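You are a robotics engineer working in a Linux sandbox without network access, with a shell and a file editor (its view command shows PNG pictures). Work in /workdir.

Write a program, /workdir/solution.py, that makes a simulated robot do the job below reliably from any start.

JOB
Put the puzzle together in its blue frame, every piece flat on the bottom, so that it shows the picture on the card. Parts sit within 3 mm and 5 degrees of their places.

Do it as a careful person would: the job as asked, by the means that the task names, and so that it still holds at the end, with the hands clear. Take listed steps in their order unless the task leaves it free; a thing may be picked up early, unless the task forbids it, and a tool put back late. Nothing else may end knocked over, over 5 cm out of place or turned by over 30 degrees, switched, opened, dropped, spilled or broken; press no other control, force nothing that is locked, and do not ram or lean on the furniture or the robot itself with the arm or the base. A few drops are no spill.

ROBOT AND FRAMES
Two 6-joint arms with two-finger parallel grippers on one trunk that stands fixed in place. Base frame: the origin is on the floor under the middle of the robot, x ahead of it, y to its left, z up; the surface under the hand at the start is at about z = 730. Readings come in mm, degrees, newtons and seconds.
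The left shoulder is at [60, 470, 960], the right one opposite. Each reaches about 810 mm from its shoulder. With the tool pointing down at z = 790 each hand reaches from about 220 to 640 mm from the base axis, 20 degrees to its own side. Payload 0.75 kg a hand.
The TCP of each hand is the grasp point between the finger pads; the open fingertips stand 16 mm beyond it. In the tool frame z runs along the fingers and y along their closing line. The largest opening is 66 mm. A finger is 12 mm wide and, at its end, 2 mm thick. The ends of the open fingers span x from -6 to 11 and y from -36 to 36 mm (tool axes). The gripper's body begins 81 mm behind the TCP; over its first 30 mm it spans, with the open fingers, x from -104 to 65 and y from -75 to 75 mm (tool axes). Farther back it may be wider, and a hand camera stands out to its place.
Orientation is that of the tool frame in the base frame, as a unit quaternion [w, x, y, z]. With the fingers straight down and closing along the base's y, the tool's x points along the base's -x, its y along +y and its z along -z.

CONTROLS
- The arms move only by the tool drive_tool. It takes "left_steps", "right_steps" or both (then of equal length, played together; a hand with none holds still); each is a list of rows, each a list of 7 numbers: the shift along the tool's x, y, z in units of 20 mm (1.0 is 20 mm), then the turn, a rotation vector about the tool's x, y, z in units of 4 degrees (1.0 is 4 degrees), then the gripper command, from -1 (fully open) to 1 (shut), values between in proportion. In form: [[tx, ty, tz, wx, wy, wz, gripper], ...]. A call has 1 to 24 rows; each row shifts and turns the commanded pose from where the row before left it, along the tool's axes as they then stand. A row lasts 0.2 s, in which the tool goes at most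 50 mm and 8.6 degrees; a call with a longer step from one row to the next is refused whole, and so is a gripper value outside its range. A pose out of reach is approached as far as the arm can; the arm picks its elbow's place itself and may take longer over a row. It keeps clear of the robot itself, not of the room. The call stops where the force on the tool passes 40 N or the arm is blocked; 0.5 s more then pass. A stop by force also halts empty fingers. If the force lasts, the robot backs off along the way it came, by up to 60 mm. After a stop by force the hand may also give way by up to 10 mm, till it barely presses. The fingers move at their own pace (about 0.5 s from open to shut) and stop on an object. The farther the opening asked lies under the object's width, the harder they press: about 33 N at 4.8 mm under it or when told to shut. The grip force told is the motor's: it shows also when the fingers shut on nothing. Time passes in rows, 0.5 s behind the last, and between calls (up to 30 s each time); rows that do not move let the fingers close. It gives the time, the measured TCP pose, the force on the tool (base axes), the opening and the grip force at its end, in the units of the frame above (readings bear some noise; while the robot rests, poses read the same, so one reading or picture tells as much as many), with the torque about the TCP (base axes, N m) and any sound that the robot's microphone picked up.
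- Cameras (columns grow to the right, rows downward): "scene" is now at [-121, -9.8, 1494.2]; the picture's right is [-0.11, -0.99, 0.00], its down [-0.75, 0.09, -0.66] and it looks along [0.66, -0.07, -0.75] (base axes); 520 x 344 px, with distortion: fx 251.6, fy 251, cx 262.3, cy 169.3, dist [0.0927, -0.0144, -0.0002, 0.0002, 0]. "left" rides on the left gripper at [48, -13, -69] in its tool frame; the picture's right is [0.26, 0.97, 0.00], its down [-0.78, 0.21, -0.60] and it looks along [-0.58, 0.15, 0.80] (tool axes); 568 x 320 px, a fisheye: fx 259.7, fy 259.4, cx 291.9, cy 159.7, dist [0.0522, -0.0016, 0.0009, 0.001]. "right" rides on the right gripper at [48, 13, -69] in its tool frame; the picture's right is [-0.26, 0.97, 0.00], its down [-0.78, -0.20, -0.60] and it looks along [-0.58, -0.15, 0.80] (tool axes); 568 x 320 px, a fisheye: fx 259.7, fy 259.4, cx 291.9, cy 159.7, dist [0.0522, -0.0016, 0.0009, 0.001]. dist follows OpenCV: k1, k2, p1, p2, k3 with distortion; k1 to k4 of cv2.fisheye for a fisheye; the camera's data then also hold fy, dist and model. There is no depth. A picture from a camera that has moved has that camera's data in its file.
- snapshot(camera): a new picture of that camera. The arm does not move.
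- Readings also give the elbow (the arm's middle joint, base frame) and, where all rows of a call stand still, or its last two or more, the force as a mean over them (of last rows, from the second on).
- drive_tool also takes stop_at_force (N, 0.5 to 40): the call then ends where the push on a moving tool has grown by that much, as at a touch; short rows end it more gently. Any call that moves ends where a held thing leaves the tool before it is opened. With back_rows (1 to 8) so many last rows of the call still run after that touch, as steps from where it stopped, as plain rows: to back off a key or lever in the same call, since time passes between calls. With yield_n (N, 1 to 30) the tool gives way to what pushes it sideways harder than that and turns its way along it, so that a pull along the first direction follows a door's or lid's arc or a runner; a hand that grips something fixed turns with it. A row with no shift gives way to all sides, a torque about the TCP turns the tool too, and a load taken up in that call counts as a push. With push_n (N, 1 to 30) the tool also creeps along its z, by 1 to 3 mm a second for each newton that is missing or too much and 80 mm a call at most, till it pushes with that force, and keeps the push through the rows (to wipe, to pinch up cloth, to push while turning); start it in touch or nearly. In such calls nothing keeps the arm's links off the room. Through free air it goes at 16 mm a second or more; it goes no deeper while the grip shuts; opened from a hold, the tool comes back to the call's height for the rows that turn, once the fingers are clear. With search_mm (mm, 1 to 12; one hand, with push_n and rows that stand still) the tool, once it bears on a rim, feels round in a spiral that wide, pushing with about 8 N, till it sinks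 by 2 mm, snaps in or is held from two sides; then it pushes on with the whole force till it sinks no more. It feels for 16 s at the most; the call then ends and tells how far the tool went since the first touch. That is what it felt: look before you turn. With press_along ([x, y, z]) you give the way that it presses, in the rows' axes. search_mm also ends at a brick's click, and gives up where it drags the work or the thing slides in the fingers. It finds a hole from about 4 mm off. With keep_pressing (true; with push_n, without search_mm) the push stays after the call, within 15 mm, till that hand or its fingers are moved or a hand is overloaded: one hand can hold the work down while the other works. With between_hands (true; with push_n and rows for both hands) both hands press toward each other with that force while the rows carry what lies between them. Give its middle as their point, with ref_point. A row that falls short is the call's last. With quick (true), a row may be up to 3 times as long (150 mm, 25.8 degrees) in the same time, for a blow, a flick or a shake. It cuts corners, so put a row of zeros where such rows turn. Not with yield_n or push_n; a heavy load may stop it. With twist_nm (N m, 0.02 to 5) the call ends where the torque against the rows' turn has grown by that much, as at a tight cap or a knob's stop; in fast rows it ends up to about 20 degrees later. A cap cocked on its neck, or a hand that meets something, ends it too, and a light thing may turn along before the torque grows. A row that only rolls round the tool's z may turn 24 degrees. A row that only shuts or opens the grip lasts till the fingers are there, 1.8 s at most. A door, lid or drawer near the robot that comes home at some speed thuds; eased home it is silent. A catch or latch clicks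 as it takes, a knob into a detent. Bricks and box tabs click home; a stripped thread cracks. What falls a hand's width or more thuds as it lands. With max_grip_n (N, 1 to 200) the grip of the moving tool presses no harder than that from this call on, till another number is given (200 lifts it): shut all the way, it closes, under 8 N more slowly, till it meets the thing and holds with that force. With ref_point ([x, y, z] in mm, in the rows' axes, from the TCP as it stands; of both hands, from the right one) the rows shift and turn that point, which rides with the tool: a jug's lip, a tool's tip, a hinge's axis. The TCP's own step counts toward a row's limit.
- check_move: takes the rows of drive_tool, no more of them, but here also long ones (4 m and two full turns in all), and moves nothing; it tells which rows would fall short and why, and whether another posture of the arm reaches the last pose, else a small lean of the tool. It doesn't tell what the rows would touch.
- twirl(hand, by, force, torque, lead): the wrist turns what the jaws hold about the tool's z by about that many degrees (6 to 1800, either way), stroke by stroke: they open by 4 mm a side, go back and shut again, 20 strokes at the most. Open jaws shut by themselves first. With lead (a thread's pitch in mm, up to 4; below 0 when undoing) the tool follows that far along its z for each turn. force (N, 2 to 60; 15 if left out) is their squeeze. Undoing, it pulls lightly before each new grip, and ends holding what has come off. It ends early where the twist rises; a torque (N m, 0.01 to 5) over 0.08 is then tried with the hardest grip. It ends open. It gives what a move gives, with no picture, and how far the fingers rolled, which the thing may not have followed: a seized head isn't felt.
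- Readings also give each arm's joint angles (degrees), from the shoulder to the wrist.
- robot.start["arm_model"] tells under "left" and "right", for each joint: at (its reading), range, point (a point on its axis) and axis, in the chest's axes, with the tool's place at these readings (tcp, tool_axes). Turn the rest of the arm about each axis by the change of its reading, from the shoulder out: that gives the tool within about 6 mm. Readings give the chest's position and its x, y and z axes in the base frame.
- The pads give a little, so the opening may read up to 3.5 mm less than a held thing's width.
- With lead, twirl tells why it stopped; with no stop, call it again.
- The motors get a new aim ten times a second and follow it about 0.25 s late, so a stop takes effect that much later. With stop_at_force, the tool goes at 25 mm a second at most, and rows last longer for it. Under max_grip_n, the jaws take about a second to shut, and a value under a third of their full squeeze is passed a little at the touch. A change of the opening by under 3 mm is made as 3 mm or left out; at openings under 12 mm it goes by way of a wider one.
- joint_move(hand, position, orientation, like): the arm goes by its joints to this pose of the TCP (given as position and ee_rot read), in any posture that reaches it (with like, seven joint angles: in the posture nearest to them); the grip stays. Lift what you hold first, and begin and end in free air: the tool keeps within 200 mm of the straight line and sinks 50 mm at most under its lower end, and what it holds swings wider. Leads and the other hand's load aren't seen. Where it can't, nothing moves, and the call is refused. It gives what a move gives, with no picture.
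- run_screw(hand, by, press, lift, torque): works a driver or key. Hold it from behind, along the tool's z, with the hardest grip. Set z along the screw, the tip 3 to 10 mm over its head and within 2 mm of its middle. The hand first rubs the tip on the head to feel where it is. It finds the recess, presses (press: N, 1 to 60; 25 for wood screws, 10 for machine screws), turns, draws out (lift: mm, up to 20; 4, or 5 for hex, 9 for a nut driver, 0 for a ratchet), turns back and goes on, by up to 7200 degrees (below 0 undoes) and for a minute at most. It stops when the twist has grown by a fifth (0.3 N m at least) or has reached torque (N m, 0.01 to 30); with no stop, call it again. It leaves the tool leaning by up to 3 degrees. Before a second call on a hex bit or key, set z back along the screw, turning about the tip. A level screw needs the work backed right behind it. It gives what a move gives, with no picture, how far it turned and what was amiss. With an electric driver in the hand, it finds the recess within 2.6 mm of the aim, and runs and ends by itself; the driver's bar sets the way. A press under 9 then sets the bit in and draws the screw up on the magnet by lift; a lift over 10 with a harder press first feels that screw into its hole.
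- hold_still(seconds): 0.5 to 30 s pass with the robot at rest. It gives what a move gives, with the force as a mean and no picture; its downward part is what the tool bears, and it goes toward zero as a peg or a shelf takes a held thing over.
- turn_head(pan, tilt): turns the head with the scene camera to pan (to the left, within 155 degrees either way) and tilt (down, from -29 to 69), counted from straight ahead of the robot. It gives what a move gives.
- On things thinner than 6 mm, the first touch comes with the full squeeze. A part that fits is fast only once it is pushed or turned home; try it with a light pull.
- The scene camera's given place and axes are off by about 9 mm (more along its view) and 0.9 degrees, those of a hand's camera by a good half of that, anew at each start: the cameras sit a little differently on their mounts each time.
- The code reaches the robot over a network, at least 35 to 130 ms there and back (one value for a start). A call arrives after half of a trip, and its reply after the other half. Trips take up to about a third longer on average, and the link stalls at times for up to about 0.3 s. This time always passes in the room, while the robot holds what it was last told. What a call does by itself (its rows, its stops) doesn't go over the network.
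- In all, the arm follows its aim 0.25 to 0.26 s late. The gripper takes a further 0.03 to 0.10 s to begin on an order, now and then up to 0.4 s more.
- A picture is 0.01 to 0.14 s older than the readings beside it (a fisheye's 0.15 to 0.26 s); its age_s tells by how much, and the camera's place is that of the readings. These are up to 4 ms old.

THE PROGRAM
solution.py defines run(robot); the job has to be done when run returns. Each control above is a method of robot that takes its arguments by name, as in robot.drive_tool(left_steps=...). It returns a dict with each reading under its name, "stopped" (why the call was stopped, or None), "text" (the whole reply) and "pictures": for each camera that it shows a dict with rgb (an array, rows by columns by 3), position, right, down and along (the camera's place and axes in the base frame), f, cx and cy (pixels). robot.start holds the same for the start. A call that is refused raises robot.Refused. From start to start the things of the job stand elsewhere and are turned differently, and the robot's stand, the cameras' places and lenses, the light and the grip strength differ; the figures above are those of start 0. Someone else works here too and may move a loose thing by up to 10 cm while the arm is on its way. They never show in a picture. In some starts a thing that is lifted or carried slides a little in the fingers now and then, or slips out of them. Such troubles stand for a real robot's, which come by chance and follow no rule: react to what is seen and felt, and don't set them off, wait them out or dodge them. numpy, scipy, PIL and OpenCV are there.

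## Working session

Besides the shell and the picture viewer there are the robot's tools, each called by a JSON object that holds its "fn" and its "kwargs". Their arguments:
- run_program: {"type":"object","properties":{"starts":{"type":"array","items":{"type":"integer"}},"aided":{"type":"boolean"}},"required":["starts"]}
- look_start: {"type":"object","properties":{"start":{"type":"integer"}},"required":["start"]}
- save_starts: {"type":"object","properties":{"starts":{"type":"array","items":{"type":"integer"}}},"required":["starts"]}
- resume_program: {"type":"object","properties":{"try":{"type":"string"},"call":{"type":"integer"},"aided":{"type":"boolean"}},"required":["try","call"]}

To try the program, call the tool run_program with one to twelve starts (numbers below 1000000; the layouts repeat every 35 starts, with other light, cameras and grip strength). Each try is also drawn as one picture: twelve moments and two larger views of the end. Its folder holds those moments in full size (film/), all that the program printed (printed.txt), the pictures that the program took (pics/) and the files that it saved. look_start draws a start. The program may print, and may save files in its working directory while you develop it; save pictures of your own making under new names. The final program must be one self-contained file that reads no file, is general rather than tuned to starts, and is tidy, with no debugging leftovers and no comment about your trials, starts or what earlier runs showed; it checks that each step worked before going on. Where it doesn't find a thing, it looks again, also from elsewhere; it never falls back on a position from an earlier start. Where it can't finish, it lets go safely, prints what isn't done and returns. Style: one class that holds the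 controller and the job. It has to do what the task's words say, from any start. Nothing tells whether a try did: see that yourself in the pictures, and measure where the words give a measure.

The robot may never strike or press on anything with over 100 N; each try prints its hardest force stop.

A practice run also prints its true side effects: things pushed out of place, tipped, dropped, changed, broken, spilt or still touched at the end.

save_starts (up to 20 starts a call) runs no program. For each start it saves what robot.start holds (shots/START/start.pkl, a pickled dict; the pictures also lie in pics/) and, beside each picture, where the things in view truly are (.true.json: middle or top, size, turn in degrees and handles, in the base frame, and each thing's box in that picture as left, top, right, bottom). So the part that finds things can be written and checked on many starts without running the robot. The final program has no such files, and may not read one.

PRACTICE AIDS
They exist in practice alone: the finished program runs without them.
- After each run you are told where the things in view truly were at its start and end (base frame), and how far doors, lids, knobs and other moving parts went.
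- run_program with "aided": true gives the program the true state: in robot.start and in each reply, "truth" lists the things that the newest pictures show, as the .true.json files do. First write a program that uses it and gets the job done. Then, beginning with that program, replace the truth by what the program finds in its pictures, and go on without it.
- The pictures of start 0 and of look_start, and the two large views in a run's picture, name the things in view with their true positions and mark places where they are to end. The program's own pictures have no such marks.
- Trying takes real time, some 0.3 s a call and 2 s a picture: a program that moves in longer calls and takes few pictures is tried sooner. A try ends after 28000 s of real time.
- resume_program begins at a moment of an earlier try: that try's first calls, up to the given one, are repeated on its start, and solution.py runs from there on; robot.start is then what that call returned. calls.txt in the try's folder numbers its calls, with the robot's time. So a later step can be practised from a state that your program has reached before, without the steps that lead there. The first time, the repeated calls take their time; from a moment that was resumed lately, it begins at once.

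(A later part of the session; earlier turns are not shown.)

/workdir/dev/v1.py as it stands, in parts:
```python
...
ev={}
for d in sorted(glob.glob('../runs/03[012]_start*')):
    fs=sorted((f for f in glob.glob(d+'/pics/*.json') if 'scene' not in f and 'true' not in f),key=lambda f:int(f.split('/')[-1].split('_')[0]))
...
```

{"fn": "run_program", "kwargs": {"starts": [100002,101018,102034,103015,104031,105012,106028,107009,108025,109006,110022,111003]}}

```text
start 100002: the program ran to its end; ended at 677 s after 593 calls; force stops 0; side effects: none; picture: runs/034_start100002/film.png
truly, at the start (base frame, mm): puzzle piece middle [320.0, 182.0, 747.0], turned 159.0 degrees; puzzle piece middle [325.0, 20.0, 747.0], turned 104.0 degrees; puzzle piece middle [580.0, -164.0, 747.0], turned -150.0 degrees; puzzle piece middle [621.0, 187.0, 743.0], turned -36.0 degrees; puzzle piece middle [573.0, -502.0, 747.0], turned 29.0 degrees; puzzle piece middle [325.0, -556.0, 745.0], turned -134.0 degrees; puzzle piece middle [430.0, 135.0, 747.0], turned -11.0 degrees; puzzle piece middle [430.0, -485.0, 747.0], turned 98.0 degrees; puzzle piece middle [541.0, 98.0, 747.0], turned 161.0 degrees; puzzle piece middle [429.0, 227.0, 738.0], turned 2.0 degrees; puzzle piece middle [457.0, -401.0, 747.0], turned -83.0 degrees; puzzle piece middle [386.0, -359.0, 747.0], turned 180.0 degrees; puzzle frame middle [430.0, -175.0, 745.0], turned -90.0 degrees; cream project board middle [430.0, -175.0, 737.0], turned -90.0 degrees
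truly, at the end (base frame, mm): puzzle piece middle [380.0, -104.0, 752.0], turned -90.0 degrees; puzzle piece middle [430.0, -98.0, 752.0], turned -90.0 degrees; puzzle piece middle [481.0, -105.0, 752.0], turned -90.0 degrees; puzzle piece middle [387.0, -148.0, 752.0], turned -90.0 degrees; puzzle piece middle [431.0, -148.0, 752.0], turned -90.0 degrees; puzzle piece middle [475.0, -148.0, 752.0], turned -90.0 degrees; puzzle piece middle [380.0, -199.0, 752.0], turned -90.0 degrees; puzzle piece middle [431.0, -199.0, 752.0], turned -90.0 degrees; puzzle piece middle [481.0, -199.0, 752.0], turned -90.0 degrees; puzzle piece middle [387.0, -248.0, 752.0], turned -90.0 degrees; puzzle piece middle [430.0, -242.0, 752.0], turned -91.0 degrees; puzzle piece middle [474.0, -249.0, 752.0], turned -91.0 degrees
The puzzle is complete.

start 101018: the program ran to its end; ended at 729 s after 629 calls; force stops 0; side effects: none; picture: runs/034_start101018/film.png
truly, at the start (base frame, mm): puzzle piece middle [269.0, 192.0, 747.0], turned 78.0 degrees; puzzle piece middle [275.0, 20.0, 747.0], turned 104.0 degrees; puzzle piece middle [397.0, -387.0, 747.0], turned -27.0 degrees; puzzle piece middle [534.0, -11.0, 747.0], turned 82.0 degrees; puzzle piece middle [552.0, -553.0, 745.0], turned 68.0 degrees; puzzle piece middle [275.0, -522.0, 747.0], turned -120.0 degrees; puzzle piece middle [467.0, 173.0, 747.0], turned -42.0 degrees; puzzle piece middle [399.0, -565.0, 744.0], turned 0.0 degrees; puzzle piece middle [581.0, 72.0, 743.0], turned -5.0 degrees; puzzle piece middle [347.0, 141.0, 747.0], turned -98.0 degrees; puzzle piece middle [494.0, -344.0, 747.0], turned 9.0 degrees; puzzle piece middle [307.0, -372.0, 747.0], turned -78.0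 degrees; puzzle frame middle [380.0, -175.0, 745.0], turned -90.0 degrees; cream project board middle [380.0, -175.0, 737.0], turned -90.0 degrees; harbour picture card middle [683.0, -279.0, 841.0], turned -85.0 degrees
truly, at the end (base frame, mm): puzzle piece middle [330.0, -104.0, 752.0], turned -90.0 degrees; puzzle piece middle [381.0, -97.0, 752.0], turned -90.0 degrees; puzzle piece middle [432.0, -104.0, 752.0], turned -90.0 degrees; puzzle piece middle [337.0, -147.0, 752.0], turned -90.0 degrees; puzzle piece middle [381.0, -148.0, 752.0], turned -90.0 degrees; puzzle piece middle [425.0, -148.0, 752.0], turned -90.0 degrees; puzzle piece middle [330.0, -198.0, 752.0], turned -90.0 degrees; puzzle piece middle [381.0, -198.0, 752.0], turned -90.0 degrees; puzzle piece middle [432.0, -199.0, 752.0], turned -90.0 degrees; puzzle piece middle [337.0, -248.0, 752.0], turned -90.0 degrees; puzzle piece middle [381.0, -241.0, 752.0], turned -90.0 degrees; puzzle piece middle [425.0, -248.0, 752.0], turned -90.0 degrees; harbour picture card middle [683.0, -279.0, 841.0], turned -85.0 degrees
The puzzle is complete.

start 102034: the program ran to its end; ended at 660 s after 530 calls; force stops 0; side effects: none; picture: runs/034_start102034/film.png
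truly, at the start (base frame, mm): puzzle piece middle [325.0, 65.0, 747.0], turned 142.0 degrees; puzzle piece middle [325.0, -30.0, 747.0], turned 104.0 degrees; puzzle piece middle [444.0, -400.0, 747.0], turned -148.0 degrees; puzzle piece middle [537.0, -49.0, 747.0], turned -57.0 degrees; puzzle piece middle [398.0, -670.0, 738.0], turned 149.0 degrees; puzzle piece middle [304.0, -582.0, 747.0], turned -180.0 degrees; puzzle piece middle [505.0, 210.0, 738.0], turned -165.0 degrees; puzzle piece middle [549.0, -676.0, 738.0], turned -85.0 degrees; puzzle piece middle [628.0, 80.0, 743.0], turned -15.0 degrees; puzzle piece middle [426.0, 53.0, 747.0], turned -117.0 degrees; puzzle piece middle [597.0, -481.0, 747.0], turned -68.0 degrees; puzzle piece middle [371.0, -486.0, 747.0], turned 90.0 degrees; puzzle frame middle [430.0, -225.0, 745.0], turned -90.0 degrees; cream project board middle [430.0, -225.0, 737.0], turned -90.0 degrees
truly, at the end (base frame, mm): puzzle piece middle [379.0, -155.0, 752.0], turned -90.0 degrees; puzzle piece middle [430.0, -148.0, 752.0], turned -90.0 degrees; puzzle piece middle [481.0, -155.0, 752.0], turned -90.0 degrees; puzzle piece middle [386.0, -198.0, 752.0], turned -90.0 degrees; puzzle piece middle [430.0, -198.0, 752.0], turned -90.0 degrees; puzzle piece middle [474.0, -198.0, 752.0], turned -90.0 degrees; puzzle piece middle [379.0, -249.0, 752.0], turned -89.0 degrees; puzzle piece middle [430.0, -249.0, 752.0], turned -90.0 degrees; puzzle piece middle [481.0, -249.0, 752.0], turned -90.0 degrees; puzzle piece middle [386.0, -299.0, 752.0], turned -90.0 degrees; puzzle piece middle [430.0, -292.0, 752.0], turned -90.0 degrees; puzzle piece middle [474.0, -299.0, 752.0], turned -90.0 degrees; puzzle frame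 middle [430.0, -225.0, 745.0], turned -90.0 degrees; cream project board middle [430.0, -225.0, 737.0], turned -90.0 degrees
The puzzle is complete.

start 103015: the program ran to its end; ended at 628 s after 539 calls; force stops 0; side effects: none; picture: runs/034_start103015/film.png
truly, at the start (base frame, mm): puzzle piece middle [282.0, 36.0, 747.0], turned 6.0 degrees; puzzle piece middle [272.0, -55.0, 747.0], turned -174.0 degrees; puzzle piece middle [434.0, -454.0, 747.0], turned 83.0 degrees; puzzle piece middle [400.0, -67.0, 747.0], turned 125.0 degrees; puzzle piece middle [534.0, -628.0, 747.0], turned 29.0 degrees; puzzle piece middle [294.0, -691.0, 738.0], turned -16.0 degrees; puzzle piece middle [407.0, 105.0, 745.0], turned 11.0 degrees; puzzle piece middle [327.0, -570.0, 747.0], turned -120.0 degrees; puzzle piece middle [559.0, 12.0, 745.0], turned 171.0 degrees; puzzle piece middle [514.0, 120.0, 743.0], turned 176.0 degrees; puzzle piece middle [532.0, -526.0, 747.0], turned 119.0 degrees; puzzle piece middle [355.0, -457.0, 747.0], turned -79.0 degrees; puzzle frame middle [380.0, -275.0, 745.0], turned -90.0 degrees; cream project board middle [380.0, -275.0, 737.0], turned -90.0 degrees; harbour picture card middle [723.0, -262.0, 841.0], turned -99.0 degrees
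truly, at the end (base frame, mm): puzzle piece middle [330.0, -204.0, 752.0], turned -90.0 degrees; puzzle piece middle [380.0, -198.0, 752.0], turned -90.0 degrees; puzzle piece middle [431.0, -204.0, 752.0], turned -90.0 degrees; puzzle piece middle [336.0, -248.0, 752.0], turned -90.0 degrees; puzzle piece middle [380.0, -248.0, 752.0], turned -90.0 degrees; puzzle piece middle [424.0, -248.0, 752.0], turned -90.0 degrees; puzzle piece middle [330.0, -299.0, 752.0], turned -89.0 degrees; puzzle piece middle [381.0, -299.0, 752.0], turned -91.0 degrees; puzzle piece middle [431.0, -299.0, 752.0], turned -90.0 degrees; puzzle piece middle [337.0, -348.0, 752.0], turned -91.0 degrees; puzzle piece middle [381.0, -342.0, 752.0], turned -90.0 degrees; puzzle piece middle [425.0, -349.0, 752.0], turned -90.0 degrees; puzzle frame middle [380.0, -275.0, 745.0], turned -90.0 degrees; cream project board middle [380.0, -275.0, 737.0], turned -90.0 degrees
The puzzle is complete.

start 104031: the program ran to its end; ended at 887 s after 728 calls; force stops 0; side effects: none; picture: runs/034_start104031/film.png
truly, at the start (base frame, mm): puzzle piece middle [279.0, 179.0, 747.0], turned -20.0 degrees; puzzle piece middle [278.0, 47.0, 747.0], turned 110.0 degrees; puzzle piece middle [387.0, -369.0, 747.0], turned 7.0 degrees; puzzle piece middle [516.0, 23.0, 747.0], turned -14.0 degrees; puzzle piece middle [471.0, -541.0, 747.0], turned 144.0 degrees; puzzle piece middle [349.0, -580.0, 742.0], turned -14.0 degrees; puzzle piece middle [414.0, 278.0, 738.0], turned -97.0 degrees; puzzle piece middle [309.0, -486.0, 747.0], turned -180.0 degrees; puzzle piece middle [495.0, 157.0, 747.0], turned -44.0 degrees; puzzle piece middle [380.0, 13.0, 747.0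], turned 179.0 degrees; puzzle piece middle [460.0, -390.0, 747.0], turned 88.0 degrees; puzzle piece middle [282.0, -371.0, 747.0], turned 79.0 degrees; puzzle frame middle [380.0, -175.0, 745.0], turned -90.0 degrees; cream project board middle [380.0, -175.0, 737.0], turned -90.0 degrees
truly, at the end (base frame, mm): puzzle piece middle [329.0, -105.0, 752.0], turned -90.0 degrees; puzzle piece middle [380.0, -98.0, 752.0], turned -90.0 degrees; puzzle piece middle [431.0, -104.0, 752.0], turned -90.0 degrees; puzzle piece middle [336.0, -148.0, 752.0], turned -90.0 degrees; puzzle piece middle [380.0, -148.0, 752.0], turned -89.0 degrees; puzzle piece middle [424.0, -148.0, 752.0], turned -90.0 degrees; puzzle piece middle [330.0, -199.0, 752.0], turned -90.0 degrees; puzzle piece middle [380.0, -199.0, 752.0], turned -90.0 degrees; puzzle piece middle [431.0, -199.0, 752.0], turned -90.0 degrees; puzzle piece middle [337.0, -248.0, 752.0], turned -90.0 degrees; puzzle piece middle [380.0, -241.0, 752.0], turned -90.0 degrees; puzzle piece middle [424.0, -249.0, 752.0], turned -91.0 degrees; harbour picture card middle [674.0, -289.0, 841.0], turned -84.0 degrees
The puzzle is complete.

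start 105012: the program ran to its end; ended at 976 s after 839 calls; force stops 1, the hardest at 46 N; side effects: none; picture: runs/034_start105012/film.png
truly, at the start (base frame, mm): puzzle piece middle [331.0, 212.0, 747.0], turned -24.0 degrees; puzzle piece middle [574.0, 5.0, 747.0], turned 18.0 degrees; puzzle piece middle [437.0, -269.0, 747.0], turned 7.0 degrees; puzzle piece middle [463.0, 113.0, 747.0], turned 20.0 degrees; puzzle piece middle [325.0, -392.0, 747.0], turned 1.0 degrees; puzzle piece middle [439.0, 325.0, 743.0], turned 102.0 degrees; puzzle piece middle [436.0, -419.0, 747.0], turned 124.0 degrees; puzzle piece middle [622.0, 268.0, 744.0], turned 1.0 degrees; puzzle piece middle [513.0, 221.0, 747.0], turned 47.0 degrees; puzzle piece middle [552.0, -277.0, 747.0], turned -45.0 degrees; puzzle piece middle [345.0, -300.0, 747.0], turned -163.0 degrees; puzzle frame middle [430.0, -75.0, 745.0], turned -90.0 degrees; cream project board middle [430.0, -75.0, 737.0], turned -90.0 degrees
truly, at the end (base frame, mm): puzzle piece middle [380.0, -3.0, 752.0], turned -90.0 degrees; puzzle piece middle [431.0, 4.0, 752.0], turned -90.0 degrees; puzzle piece middle [482.0, -2.0, 752.0], turned -90.0 degrees; puzzle piece middle [387.0, -46.0, 752.0], turned -90.0 degrees; puzzle piece middle [431.0, -47.0, 752.0], turned -90.0 degrees; puzzle piece middle [475.0, -47.0, 752.0], turned -90.0 degrees; puzzle piece middle [380.0, -97.0, 752.0], turned -90.0 degrees; puzzle piece middle [431.0, -98.0, 752.0], turned -90.0 degrees; puzzle piece middle [482.0, -98.0, 752.0], turned -91.0 degrees; puzzle piece middle [387.0, -147.0, 752.0], turned -90.0 degrees; puzzle piece middle [431.0, -140.0, 752.0], turned -91.0 degrees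; puzzle piece middle [475.0, -148.0, 752.0], turned -90.0 degrees; box of coloured card middle [295.0, -880.0, 769.0], turned 180.0 degrees
The puzzle is complete.

start 106028: the program ran to its end; ended at 575 s after 504 calls; force stops 0; side effects: none; picture: runs/034_start106028/film.png
truly, at the start (base frame, mm): puzzle piece middle [267.0, 271.0, 747.0], turned -125.0 degrees; puzzle piece middle [532.0, 15.0, 747.0], turned -57.0 degrees; puzzle piece middle [379.0, -282.0, 747.0], turned 121.0 degrees; puzzle piece middle [538.0, 138.0, 747.0], turned 12.0 degrees; puzzle piece middle [280.0, -455.0, 745.0], turned 149.0 degrees; puzzle piece middle [385.0, 207.0, 747.0], turned -109.0 degrees; puzzle piece middle [384.0, -459.0, 745.0], turned -4.0 degrees; puzzle piece middle [373.0, 357.0, 738.0], turned -7.0 degrees; puzzle piece middle [342.0, 116.0, 747.0], turned 96.0 degrees; puzzle piece middle [519.0, -261.0, 747.0], turned 8.0 degrees; puzzle piece middle [300.0, -286.0, 747.0], turned 8.0 degrees; puzzle frame middle [380.0, -75.0, 745.0], turned -90.0 degrees; cream project board middle [380.0, -75.0, 737.0], turned -90.0 degrees
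truly, at the end (base frame, mm): puzzle piece middle [330.0, -4.0, 752.0], turned -91.0 degrees; puzzle piece middle [380.0, 2.0, 752.0], turned -91.0 degrees; puzzle piece middle [431.0, -5.0, 752.0], turned -90.0 degrees; puzzle piece middle [336.0, -48.0, 752.0], turned -90.0 degrees; puzzle piece middle [380.0, -48.0, 752.0], turned -90.0 degrees; puzzle piece middle [424.0, -49.0, 752.0], turned -90.0 degrees; puzzle piece middle [329.0, -99.0, 752.0], turned -90.0 degrees; puzzle piece middle [380.0, -99.0, 752.0], turned -90.0 degrees; puzzle piece middle [431.0, -100.0, 752.0], turned -90.0 degrees; puzzle piece middle [336.0, -148.0, 752.0], turned -90.0 degrees; puzzle piece middle [380.0, -142.0, 752.0], turned -91.0 degrees; puzzle piece middle [424.0, -149.0, 752.0], turned -91.0 degrees
The puzzle is complete.

start 107009: the program ran to its end; ended at 751 s after 647 calls; force stops 0; side effects: none; picture: runs/034_start107009/film.png
truly, at the start (base frame, mm): puzzle piece middle [283.0, 156.0, 747.0], turned 29.0 degrees; puzzle piece middle [275.0, 70.0, 747.0], turned 104.0 degrees; puzzle piece middle [405.0, -291.0, 747.0], turned -97.0 degrees; puzzle piece middle [409.0, 172.0, 747.0], turned 75.0 degrees; puzzle piece middle [507.0, -501.0, 746.0], turned 28.0 degrees; puzzle piece middle [275.0, -442.0, 747.0], turned 1.0 degrees; puzzle piece middle [464.0, 284.0, 738.0], turned -54.0 degrees; puzzle piece middle [357.0, -468.0, 747.0], turned -16.0 degrees; puzzle piece middle [537.0, 47.0, 747.0], turned -63.0 degrees; puzzle piece middle [285.0, 262.0, 744.0], turned -79.0 degrees; puzzle piece middle [511.0, -297.0, 747.0], turned 153.0 degrees; puzzle piece middle [535.0, -163.0, 747.0], turned 53.0 degrees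; box of coloured card middle [245.0, -930.0, 769.0], turned 180.0 degrees
truly, at the end (base frame, mm): puzzle piece middle [329.0, -55.0, 752.0], turned -89.0 degrees; puzzle piece middle [380.0, -48.0, 752.0], turned -90.0 degrees; puzzle piece middle [430.0, -55.0, 752.0], turned -89.0 degrees; puzzle piece middle [336.0, -99.0, 752.0], turned -90.0 degrees; puzzle piece middle [380.0, -99.0, 752.0], turned -89.0 degrees; puzzle piece middle [424.0, -98.0, 752.0], turned -90.0 degrees; puzzle piece middle [330.0, -150.0, 752.0], turned -89.0 degrees; puzzle piece middle [381.0, -149.0, 752.0], turned -90.0 degrees; puzzle piece middle [431.0, -149.0, 752.0], turned -90.0 degrees; puzzle piece middle [337.0, -199.0, 752.0], turned -89.0 degrees; puzzle piece middle [381.0, -192.0, 752.0], turned -90.0 degrees; puzzle piece middle [425.0, -199.0, 752.0], turned -90.0 degrees
The puzzle is complete.

start 108025: the program ran to its end; ended at 753 s after 628 calls; force stops 0; side effects: none; picture: runs/034_start108025/film.png
truly, at the start (base frame, mm): puzzle piece middle [332.0, 86.0, 747.0], turned 6.0 degrees; puzzle piece middle [325.0, -30.0, 747.0], turned 104.0 degrees; puzzle piece middle [466.0, -421.0, 747.0], turned 37.0 degrees; puzzle piece middle [568.0, -19.0, 747.0], turned -105.0 degrees; puzzle piece middle [579.0, -591.0, 747.0], turned 154.0 degrees; puzzle piece middle [318.0, -611.0, 744.0], turned 147.0 degrees; puzzle piece middle [458.0, 206.0, 738.0], turned 34.0 degrees; puzzle piece middle [452.0, -685.0, 738.0], turned 113.0 degrees; puzzle piece middle [531.0, 106.0, 747.0], turned -101.0 degrees; puzzle piece middle [453.0, -46.0, 747.0], turned 27.0 degrees; puzzle piece middle [559.0, -477.0, 747.0],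 turned -127.0 degrees; puzzle piece middle [361.0, -451.0, 747.0], turned -29.0 degrees; puzzle frame middle [430.0, -225.0, 745.0], turned -90.0 degrees; cream project board middle [430.0, -225.0, 737.0], turned -90.0 degrees
truly, at the end (base frame, mm): puzzle piece middle [381.0, -154.0, 752.0], turned -90.0 degrees; puzzle piece middle [431.0, -148.0, 752.0], turned -90.0 degrees; puzzle piece middle [482.0, -155.0, 752.0], turned -90.0 degrees; puzzle piece middle [387.0, -198.0, 752.0], turned -90.0 degrees; puzzle piece middle [431.0, -198.0, 752.0], turned -90.0 degrees; puzzle piece middle [475.0, -198.0, 752.0], turned -90.0 degrees; puzzle piece middle [381.0, -249.0, 752.0], turned -90.0 degrees; puzzle piece middle [432.0, -249.0, 752.0], turned -90.0 degrees; puzzle piece middle [482.0, -249.0, 752.0], turned -90.0 degrees; puzzle piece middle [387.0, -299.0, 752.0], turned -91.0 degrees; puzzle piece middle [431.0, -292.0, 752.0], turned -90.0 degrees; puzzle piece middle [475.0, -299.0, 752.0], turned -90.0 degrees; puzzle frame middle [431.0, -225.0, 745.0], turned -90.0 degrees; cream project board middle [430.0, -225.0, 737.0], turned -90.0 degrees
The puzzle is complete.

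start 109006: the program ran to its end; ended at 819 s after 643 calls; force stops 0; side effects: none; picture: runs/034_start109006/film.png
truly, at the start (base frame, mm): puzzle piece middle [312.0, 179.0, 747.0], turned -39.0 degrees; puzzle piece middle [325.0, 70.0, 747.0], turned 104.0 degrees; puzzle piece middle [570.0, -152.0, 747.0], turned 1.0 degrees; puzzle piece middle [570.0, 48.0, 747.0], turned 45.0 degrees; puzzle piece middle [577.0, -472.0, 747.0], turned -174.0 degrees; puzzle piece middle [361.0, -461.0, 747.0], turned 92.0 degrees; puzzle piece middle [498.0, 162.0, 747.0], turned 52.0 degrees; puzzle piece middle [444.0, -477.0, 747.0], turned -179.0 degrees; puzzle piece middle [588.0, 193.0, 747.0], turned -113.0 degrees; puzzle piece middle [424.0, 75.0, 747.0], turned -87.0 degrees; puzzle piece middle [516.0, -358.0, 747.0], turned -6.0 degrees; puzzle piece middle [416.0, -389.0, 747.0], turned 86.0 degrees; puzzle frame middle [430.0, -125.0, 745.0], turned -90.0 degrees; cream project board middle [430.0, -125.0, 737.0], turned -90.0 degrees; harbour picture card middle [724.0, -81.0, 841.0], turned -88.0 degrees
truly, at the end (base frame, mm): puzzle piece middle [380.0, -54.0, 752.0], turned -89.0 degrees; puzzle piece middle [431.0, -48.0, 752.0], turned -90.0 degrees; puzzle piece middle [482.0, -55.0, 752.0], turned -90.0 degrees; puzzle piece middle [387.0, -98.0, 752.0], turned -90.0 degrees; puzzle piece middle [431.0, -98.0, 752.0], turned -90.0 degrees; puzzle piece middle [475.0, -98.0, 752.0], turned -90.0 degrees; puzzle piece middle [380.0, -149.0, 752.0], turned -91.0 degrees; puzzle piece middle [431.0, -149.0, 752.0], turned -90.0 degrees; puzzle piece middle [482.0, -149.0, 752.0], turned -90.0 degrees; puzzle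 piece middle [387.0, -198.0, 752.0], turned -90.0 degrees; puzzle piece middle [431.0, -192.0, 752.0], turned -91.0 degrees; puzzle piece middle [475.0, -199.0, 752.0], turned -90.0 degrees
The puzzle is complete.

start 110022: the program ran to its end; ended at 698 s after 576 calls; force stops 0; side effects: none; picture: runs/034_start110022/film.png
truly, at the start (base frame, mm): puzzle piece middle [232.0, 236.0, 747.0], turned 6.0 degrees; puzzle piece middle [225.0, 120.0, 747.0], turned 104.0 degrees; puzzle piece middle [357.0, -268.0, 747.0], turned 81.0 degrees; puzzle piece middle [406.0, 127.0, 747.0], turned -74.0 degrees; puzzle piece middle [512.0, -434.0, 744.0], turned 73.0 degrees; puzzle piece middle [308.0, -471.0, 743.0], turned -136.0 degrees; puzzle piece middle [480.0, 115.0, 747.0], turned -91.0 degrees; puzzle piece middle [330.0, -385.0, 747.0], turned 98.0 degrees; puzzle piece middle [521.0, 198.0, 744.0], turned -175.0 degrees; puzzle piece middle [303.0, 338.0, 738.0], turned -47.0 degrees; puzzle piece middle [467.0, -303.0, 747.0], turned -60.0 degrees; puzzle piece middle [261.0, -303.0, 747.0], turned -135.0 degrees; puzzle frame middle [330.0, -75.0, 745.0], turned -90.0 degrees; cream project board middle [330.0, -75.0, 737.0], turned -90.0 degrees; harbour picture card middle [631.0, -29.0, 841.0], turned -89.0 degrees
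truly, at the end (base frame, mm): puzzle piece middle [279.0, -4.0, 752.0], turned -90.0 degrees; puzzle piece middle [330.0, 2.0, 752.0], turned -91.0 degrees; puzzle piece middle [381.0, -5.0, 752.0], turned -90.0 degrees; puzzle piece middle [286.0, -48.0, 752.0], turned -90.0 degrees; puzzle piece middle [330.0, -48.0, 752.0], turned -90.0 degrees; puzzle piece middle [374.0, -49.0, 752.0], turned -90.0 degrees; puzzle piece middle [279.0, -99.0, 752.0], turned -90.0 degrees; puzzle piece middle [330.0, -99.0, 752.0], turned -90.0 degrees; puzzle piece middle [380.0, -100.0, 752.0], turned -90.0 degrees; puzzle piece middle [286.0, -149.0, 752.0], turned -90.0 degrees; puzzle piece middle [330.0, -142.0, 752.0], turned -90.0 degrees; puzzle piece middle [374.0, -149.0, 752.0], turned -91.0 degrees
The puzzle is complete.

start 111003: the program ran to its end; ended at 722 s after 543 calls; force stops 0; side effects: none; picture: runs/034_start111003/film.png
truly, at the start (base frame, mm): puzzle piece middle [282.0, 186.0, 747.0], turned 6.0 degrees; puzzle piece middle [273.0, 96.0, 747.0], turned -93.0 degrees; puzzle piece middle [402.0, -398.0, 747.0], turned -25.0 degrees; puzzle piece middle [464.0, 48.0, 747.0], turned 12.0 degrees; puzzle piece middle [500.0, -524.0, 743.0], turned -87.0 degrees; puzzle piece middle [268.0, -440.0, 747.0], turned 47.0 degrees; puzzle piece middle [454.0, 171.0, 747.0], turned -162.0 degrees; puzzle piece middle [364.0, -508.0, 744.0], turned 87.0 degrees; puzzle piece middle [478.0, 251.0, 745.0], turned 0.0 degrees; puzzle piece middle [572.0, 109.0, 743.0], turned 14.0 degrees; puzzle piece middle [536.0, -308.0, 747.0], turned 17.0 degrees; puzzle piece middle [302.0, -339.0, 747.0], turned 60.0 degrees;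 puzzle frame middle [380.0, -125.0, 745.0], turned -90.0 degrees; cream project board middle [380.0, -125.0, 737.0], turned -90.0 degrees; harbour picture card middle [695.0, -179.0, 841.0], turned -87.0 degrees
truly, at the end (base frame, mm): puzzle piece middle [330.0, -55.0, 752.0], turned -90.0 degrees; puzzle piece middle [381.0, -48.0, 752.0], turned -90.0 degrees; puzzle piece middle [431.0, -55.0, 752.0], turned -90.0 degrees; puzzle piece middle [336.0, -98.0, 752.0], turned -90.0 degrees; puzzle piece middle [380.0, -98.0, 752.0], turned -90.0 degrees; puzzle piece middle [425.0, -99.0, 752.0], turned -90.0 degrees; puzzle piece middle [330.0, -149.0, 752.0], turned -90.0 degrees; puzzle piece middle [381.0, -149.0, 752.0], turned -90.0 degrees; puzzle piece middle [431.0, -150.0, 752.0], turned -90.0 degrees; puzzle piece middle [336.0, -199.0, 752.0], turned -90.0 degrees; puzzle piece middle [380.0, -192.0, 752.0], turned -90.0 degrees; puzzle piece middle [424.0, -199.0, 752.0], turned -91.0 degrees
The puzzle is complete.
```

```bash
cd /workdir/runs/034_start105012; ls; grep -n -i "stop" calls.txt | grep -v stop_at_force | cut -c1-250 | head; head -5 calls.txt | cut -c1-250; cd /workdir/dev; sed -i "s/03\[012\]_start/03[34]_start/" v1.py; python v1.py; cat mont.py
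```

```text
calls.txt
film
film.png
pics
printed.txt
solution.py
1 3.3 s drive_tool
2 4.2 s drive_tool
3 5.4 s drive_tool
4 7.6 s drive_tool
5 7.6 s snapshot
31009 1.4mm 1.1deg searches 0 | 48010 1.0mm 0.9deg searches 2 | 80000 0.9mm 0.8deg searches 0 | 81024 0.7mm 0.7deg searches 2 | 82026 1.3mm 0.4deg searches 0 | 85015 1.4mm 0.3deg searches 1 | 86031 0.9mm 0.9deg searches 1 | 87012 1.2mm 0.8deg searches 0 | 88028 1.0mm 0.6deg searches 0 | 89009 1.5mm 1.3deg searches 0 | 90025 1.6mm 0.9deg searches 1 | 91006 0.8mm 0.6deg searches 0 | 100002 0.9mm 0.7deg searches 1 | 101018 1.6mm 0.3deg searches 1 | 102034 1.3mm 0.3deg searches 0 | 103015 1.3mm 0.9deg searches 1 | 104031 1.3mm 0.9deg searches 6 | 105012 0.7mm 0.9deg searches 1 | 106028 1.1mm 0.6deg searches 0 | 107009 1.1mm 0.6deg searches 2 | 108025 0.9mm 0.5deg searches 1 | 109006 0.8mm 1.0deg searches 1 | 110022 1.0mm 0.8deg searches 0 | 111003 0.9mm 0.5deg searches 0 | import sys,glob,os,cv2,numpy as np
run=sys.argv[1]; lo,hi=int(sys.argv[2]),int(sys.argv[3]); st=int(sys.argv[4]) if len(sys.argv)>4 else 1
cols=int(sys.argv[5]) if len(sys.argv)>5 else 4
fs=[(int(os.path.basename(f).split('_')[0]),f) for f in glob.glob(f'/workdir/runs/{run}/pics/*.png') if 'scene' not in f]
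fs=[x for x in sorted(fs) if lo<=x[0]<=hi][::st]
ims=[]
for n,f in fs:
    im=cv2.imread(f); s=1600/cols/568; im=cv2.resize(im,None,fx=s,fy=s,interpolation=cv2.INTER_AREA)
    cv2.putText(im,os.path.basename(f)[:-4],(4,16),0,0.55,(0,255,255),2); ims.append(im)
while len(ims)%cols: ims.append(np.zeros_like(ims[0]))
cv2.imwrite('out/m.png',np.vstack([np.hstack(ims[i:i+cols]) for i in range(0,len(ims),cols)])); print(len(fs))
```

View /workdir/runs/034_start105012/film.png

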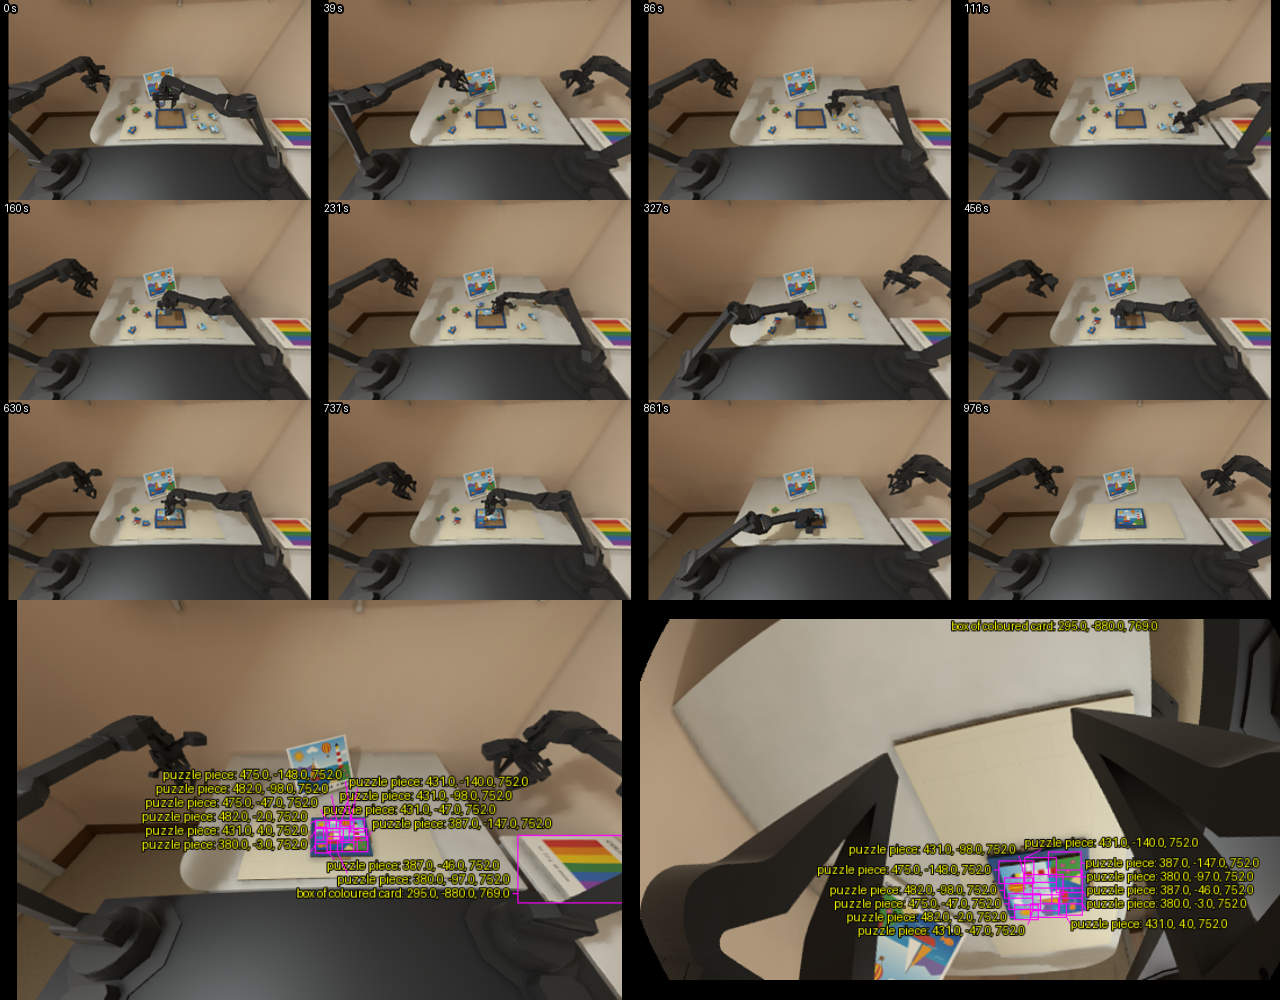

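```bash
cd /workdir/runs/034_start105012; ls pics | grep png | wc -l; awk '$4=="snapshot"{n++; printf "%d:%s(%s) ", n,$2,$1}' calls.txt; echo; ls pics | grep png | tail -3; cd /workdir/dev; cat src/50_hands.py | wc -l; cat src/60_job.py | wc -l
```

```text
343
1:7.6(5) 2:10.2(7) 3:12.5(9) 4:15.7(11) 5:23.6(14) 6:28.1(16) 7:37.0(19) 8:38.8(21) 9:40.5(23) 10:42.4(25) 11:50.7(27) 12:53.2(29) 13:55.3(31) 14:61.7(34) 15:65.0(36) 16:67.4(38) 17:69.4(40) 18:72.9(42) 19:81.2(46) 20:83.5(48) 21:84.8(50) 22:87.9(53) 23:92.0(55) 24:93.3(57) 25:94.8(59) 26:96.7(61) 27:97.9(63) 28:99.0(65) 29:100.1(67) 30:102.5(70) 31:107.3(74) 32:109.3(76) 33:110.8(78) 34:111.8(80) 35:115.0(83) 36:118.7(86) 37:118.8(87) 38:123.2(91) 39:126.9(93) 40:131.7(96) 41:134.0(98) 42:135.4(100) 43:138.1(103) 44:146.5(106) 45:147.8(108) 46:149.2(110) 47:150.2(112) 48:152.1(114) 49:153.2(116) 50:154.9(118) 51:156.0(120) 52:157.1(122) 53:160.2(125) 54:175.5(131) 55:177.3(133) 56:178.5(135) 57:181.7(138) 58:192.2(141) 59:197.6(146) 60:209.4(152) 61:211.3(154) 62:212.5(156) 63:213.6(158) 64:216.2(161) 65:219.1(163) 66:220.7(165) 67:221.9(167) 68:223.0(169) 69:224.8(171) 70:228.1(173) 71:229.2(175) 72:230.9(177) 73:232.3(179) 74:235.4(182) 75:240.1(186) 76:242.2(188) 77:243.6(190) 78:246.8(193) 79:250.2(195) 80:251.7(197) 81:253.0(199) 82:254.2(201) 83:256.1(203) 84:259.4(205) 85:260.5(207) 86:262.1(209) 87:263.2(211) 88:266.4(214) 89:275.7(219) 90:277.8(221) 91:279.1(223) 92:282.2(226) 93:292.9(229) 94:298.7(234) 95:307.7(238) 96:309.8(240) 97:311.1(242) 98:312.3(244) 99:313.4(246) 100:314.5(248) 101:315.5(250) 102:316.8(252) 103:319.9(255) 104:326.7(258) 105:328.4(260) 106:329.9(262) 107:331.5(264) 108:333.9(267) 109:339.5(272) 110:347.0(275) 111:348.7(277) 112:357.0(282) 113:358.9(284) 114:359.9(286) 115:361.0(288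) 116:362.1(290) 117:363.2(292) 118:365.8(295) 119:368.1(297) 120:369.9(299) 121:371.5(301) 122:373.0(303) 123:375.3(305) 124:380.7(310) 125:388.2(313) 126:389.9(315) 127:401.8(325) 128:403.4(327) 129:404.5(329) 130:405.5(331) 131:406.6(333) 132:407.6(335) 133:410.8(338) 134:413.1(340) 135:414.7(342) 136:416.2(344) 137:417.8(346) 138:419.3(348) 139:420.9(350) 140:425.0(352) 141:426.6(354) 142:428.8(356) 143:430.7(358) 144:432.7(360) 145:434.6(362) 146:437.3(365) 147:445.6(368) 148:447.3(370) 149:456.6(375) 150:458.6(377) 151:460.1(379) 152:463.3(382) 153:464.7(384) 154:466.1(386) 155:467.5(388) 156:468.6(390) 157:470.1(392) 158:473.5(394) 159:474.8(396) 160:476.8(398) 161:478.1(400) 162:481.6(403) 163:483.2(405) 164:484.9(407) 165:493.6(411) 166:495.7(413) 167:497.1(415) 168:498.2(417) 169:500.8(420) 170:504.9(422) 171:506.3(424) 172:507.7(426) 173:508.8(428) 174:510.5(430) 175:513.8(432) 176:515.4(434) 177:516.5(436) 178:519.7(439) 179:524.2(442) 180:526.2(444) 181:527.7(446) 182:530.8(449) 183:536.3(451) 184:538.0(453) 185:539.4(455) 186:540.5(457) 187:542.3(459) 188:545.7(461) 189:547.2(463) 190:549.9(466) 191:560.0(470) 192:561.9(472) 193:563.4(474) 194:566.6(477) 195:569.2(479) 196:570.8(481) 197:572.2(483) 198:573.4(485) 199:575.2(487) 200:578.5(489) 201:579.7(491) 202:581.3(493) 203:582.5(495) 204:585.2(498) 205:593.8(503) 206:595.1(505) 207:596.2(507) 208:597.3(509) 209:598.7(511) 210:599.8(513) 211:601.1(515) 212:602.3(517) 213:603.6(519) 214:606.7(522) 215:610.0(524) 216:611.9(526) 217:613.5(528) 218:615.1(530) 219:617.1(532) 220:622.7(537) 221:630.2(540) 222:632.0(542) 223:641.9(546) 224:643.4(548) 225:644.4(550) 226:645.5(552) 227:646.6(554) 228:647.6(556) 229:650.8(559) 230:652.9(561) 231:654.5(563) 232:655.8(565) 233:657.0(567) 234:658.1(569) 235:659.3(571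) 236:661.1(573) 237:664.6(575) 238:668.0(577) 239:671.4(579) 240:672.6(581) 241:676.1(583) 242:677.6(585) 243:679.5(587) 244:681.0(589) 245:682.4(591) 246:683.8(593) 247:687.5(596) 248:690.5(599) 249:698.3(604) 250:701.4(607) 251:708.5(612) 252:711.6(615) 253:729.0(626) 254:737.1(629) 255:739.0(631) 256:751.3(640) 257:752.9(642) 258:754.3(644) 259:755.8(646) 260:757.0(648) 261:758.3(650) 262:759.4(652) 263:760.5(654) 264:761.5(656) 265:764.3(659) 266:771.0(662) 267:772.9(664) 268:774.5(666) 269:776.1(668) 270:777.4(670) 271:778.6(672) 272:780.2(674) 273:783.7(676) 274:786.0(678) 275:787.7(680) 276:790.5(682) 277:795.3(687) 278:802.7(690) 279:804.6(692) 280:813.6(697) 281:815.6(699) 282:817.0(701) 283:820.2(704) 284:822.8(706) 285:824.5(708) 286:826.0(710) 287:828.2(712) 288:831.9(714) 289:835.4(716) 290:838.9(718) 291:842.3(720) 292:845.7(722) 293:849.1(724) 294:850.7(726) 295:852.0(728) 296:853.5(730) 297:856.9(732) 298:858.1(734) 299:859.6(736) 300:860.8(738) 301:862.1(740) 302:864.9(743) 303:870.7(746) 304:872.5(748) 305:873.9(750) 306:875.0(752) 307:877.6(755) 308:885.1(758) 309:886.6(760) 310:888.0(762) 311:889.3(764) 312:891.3(766) 313:894.7(768) 314:895.9(770) 315:897.6(772) 316:898.8(774) 317:901.6(777) 318:908.6(781) 319:910.3(783) 320:911.4(785) 321:912.6(787) 322:915.8(790) 323:918.4(792) 324:924.2(797) 325:933.8(803) 326:935.7(805) 327:937.1(807) 328:939.8(810) 329:950.4(813) 330:952.0(815) 331:953.4(817) 332:955.4(819) 333:958.8(821) 334:960.0(823) 335:961.9(825) 336:963.1(827) 337:964.3(829) 338:967.2(832) 339:969.6(834) 340:971.6(836) 
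888_right.png
890_right.png
892_right.png
303
271
```

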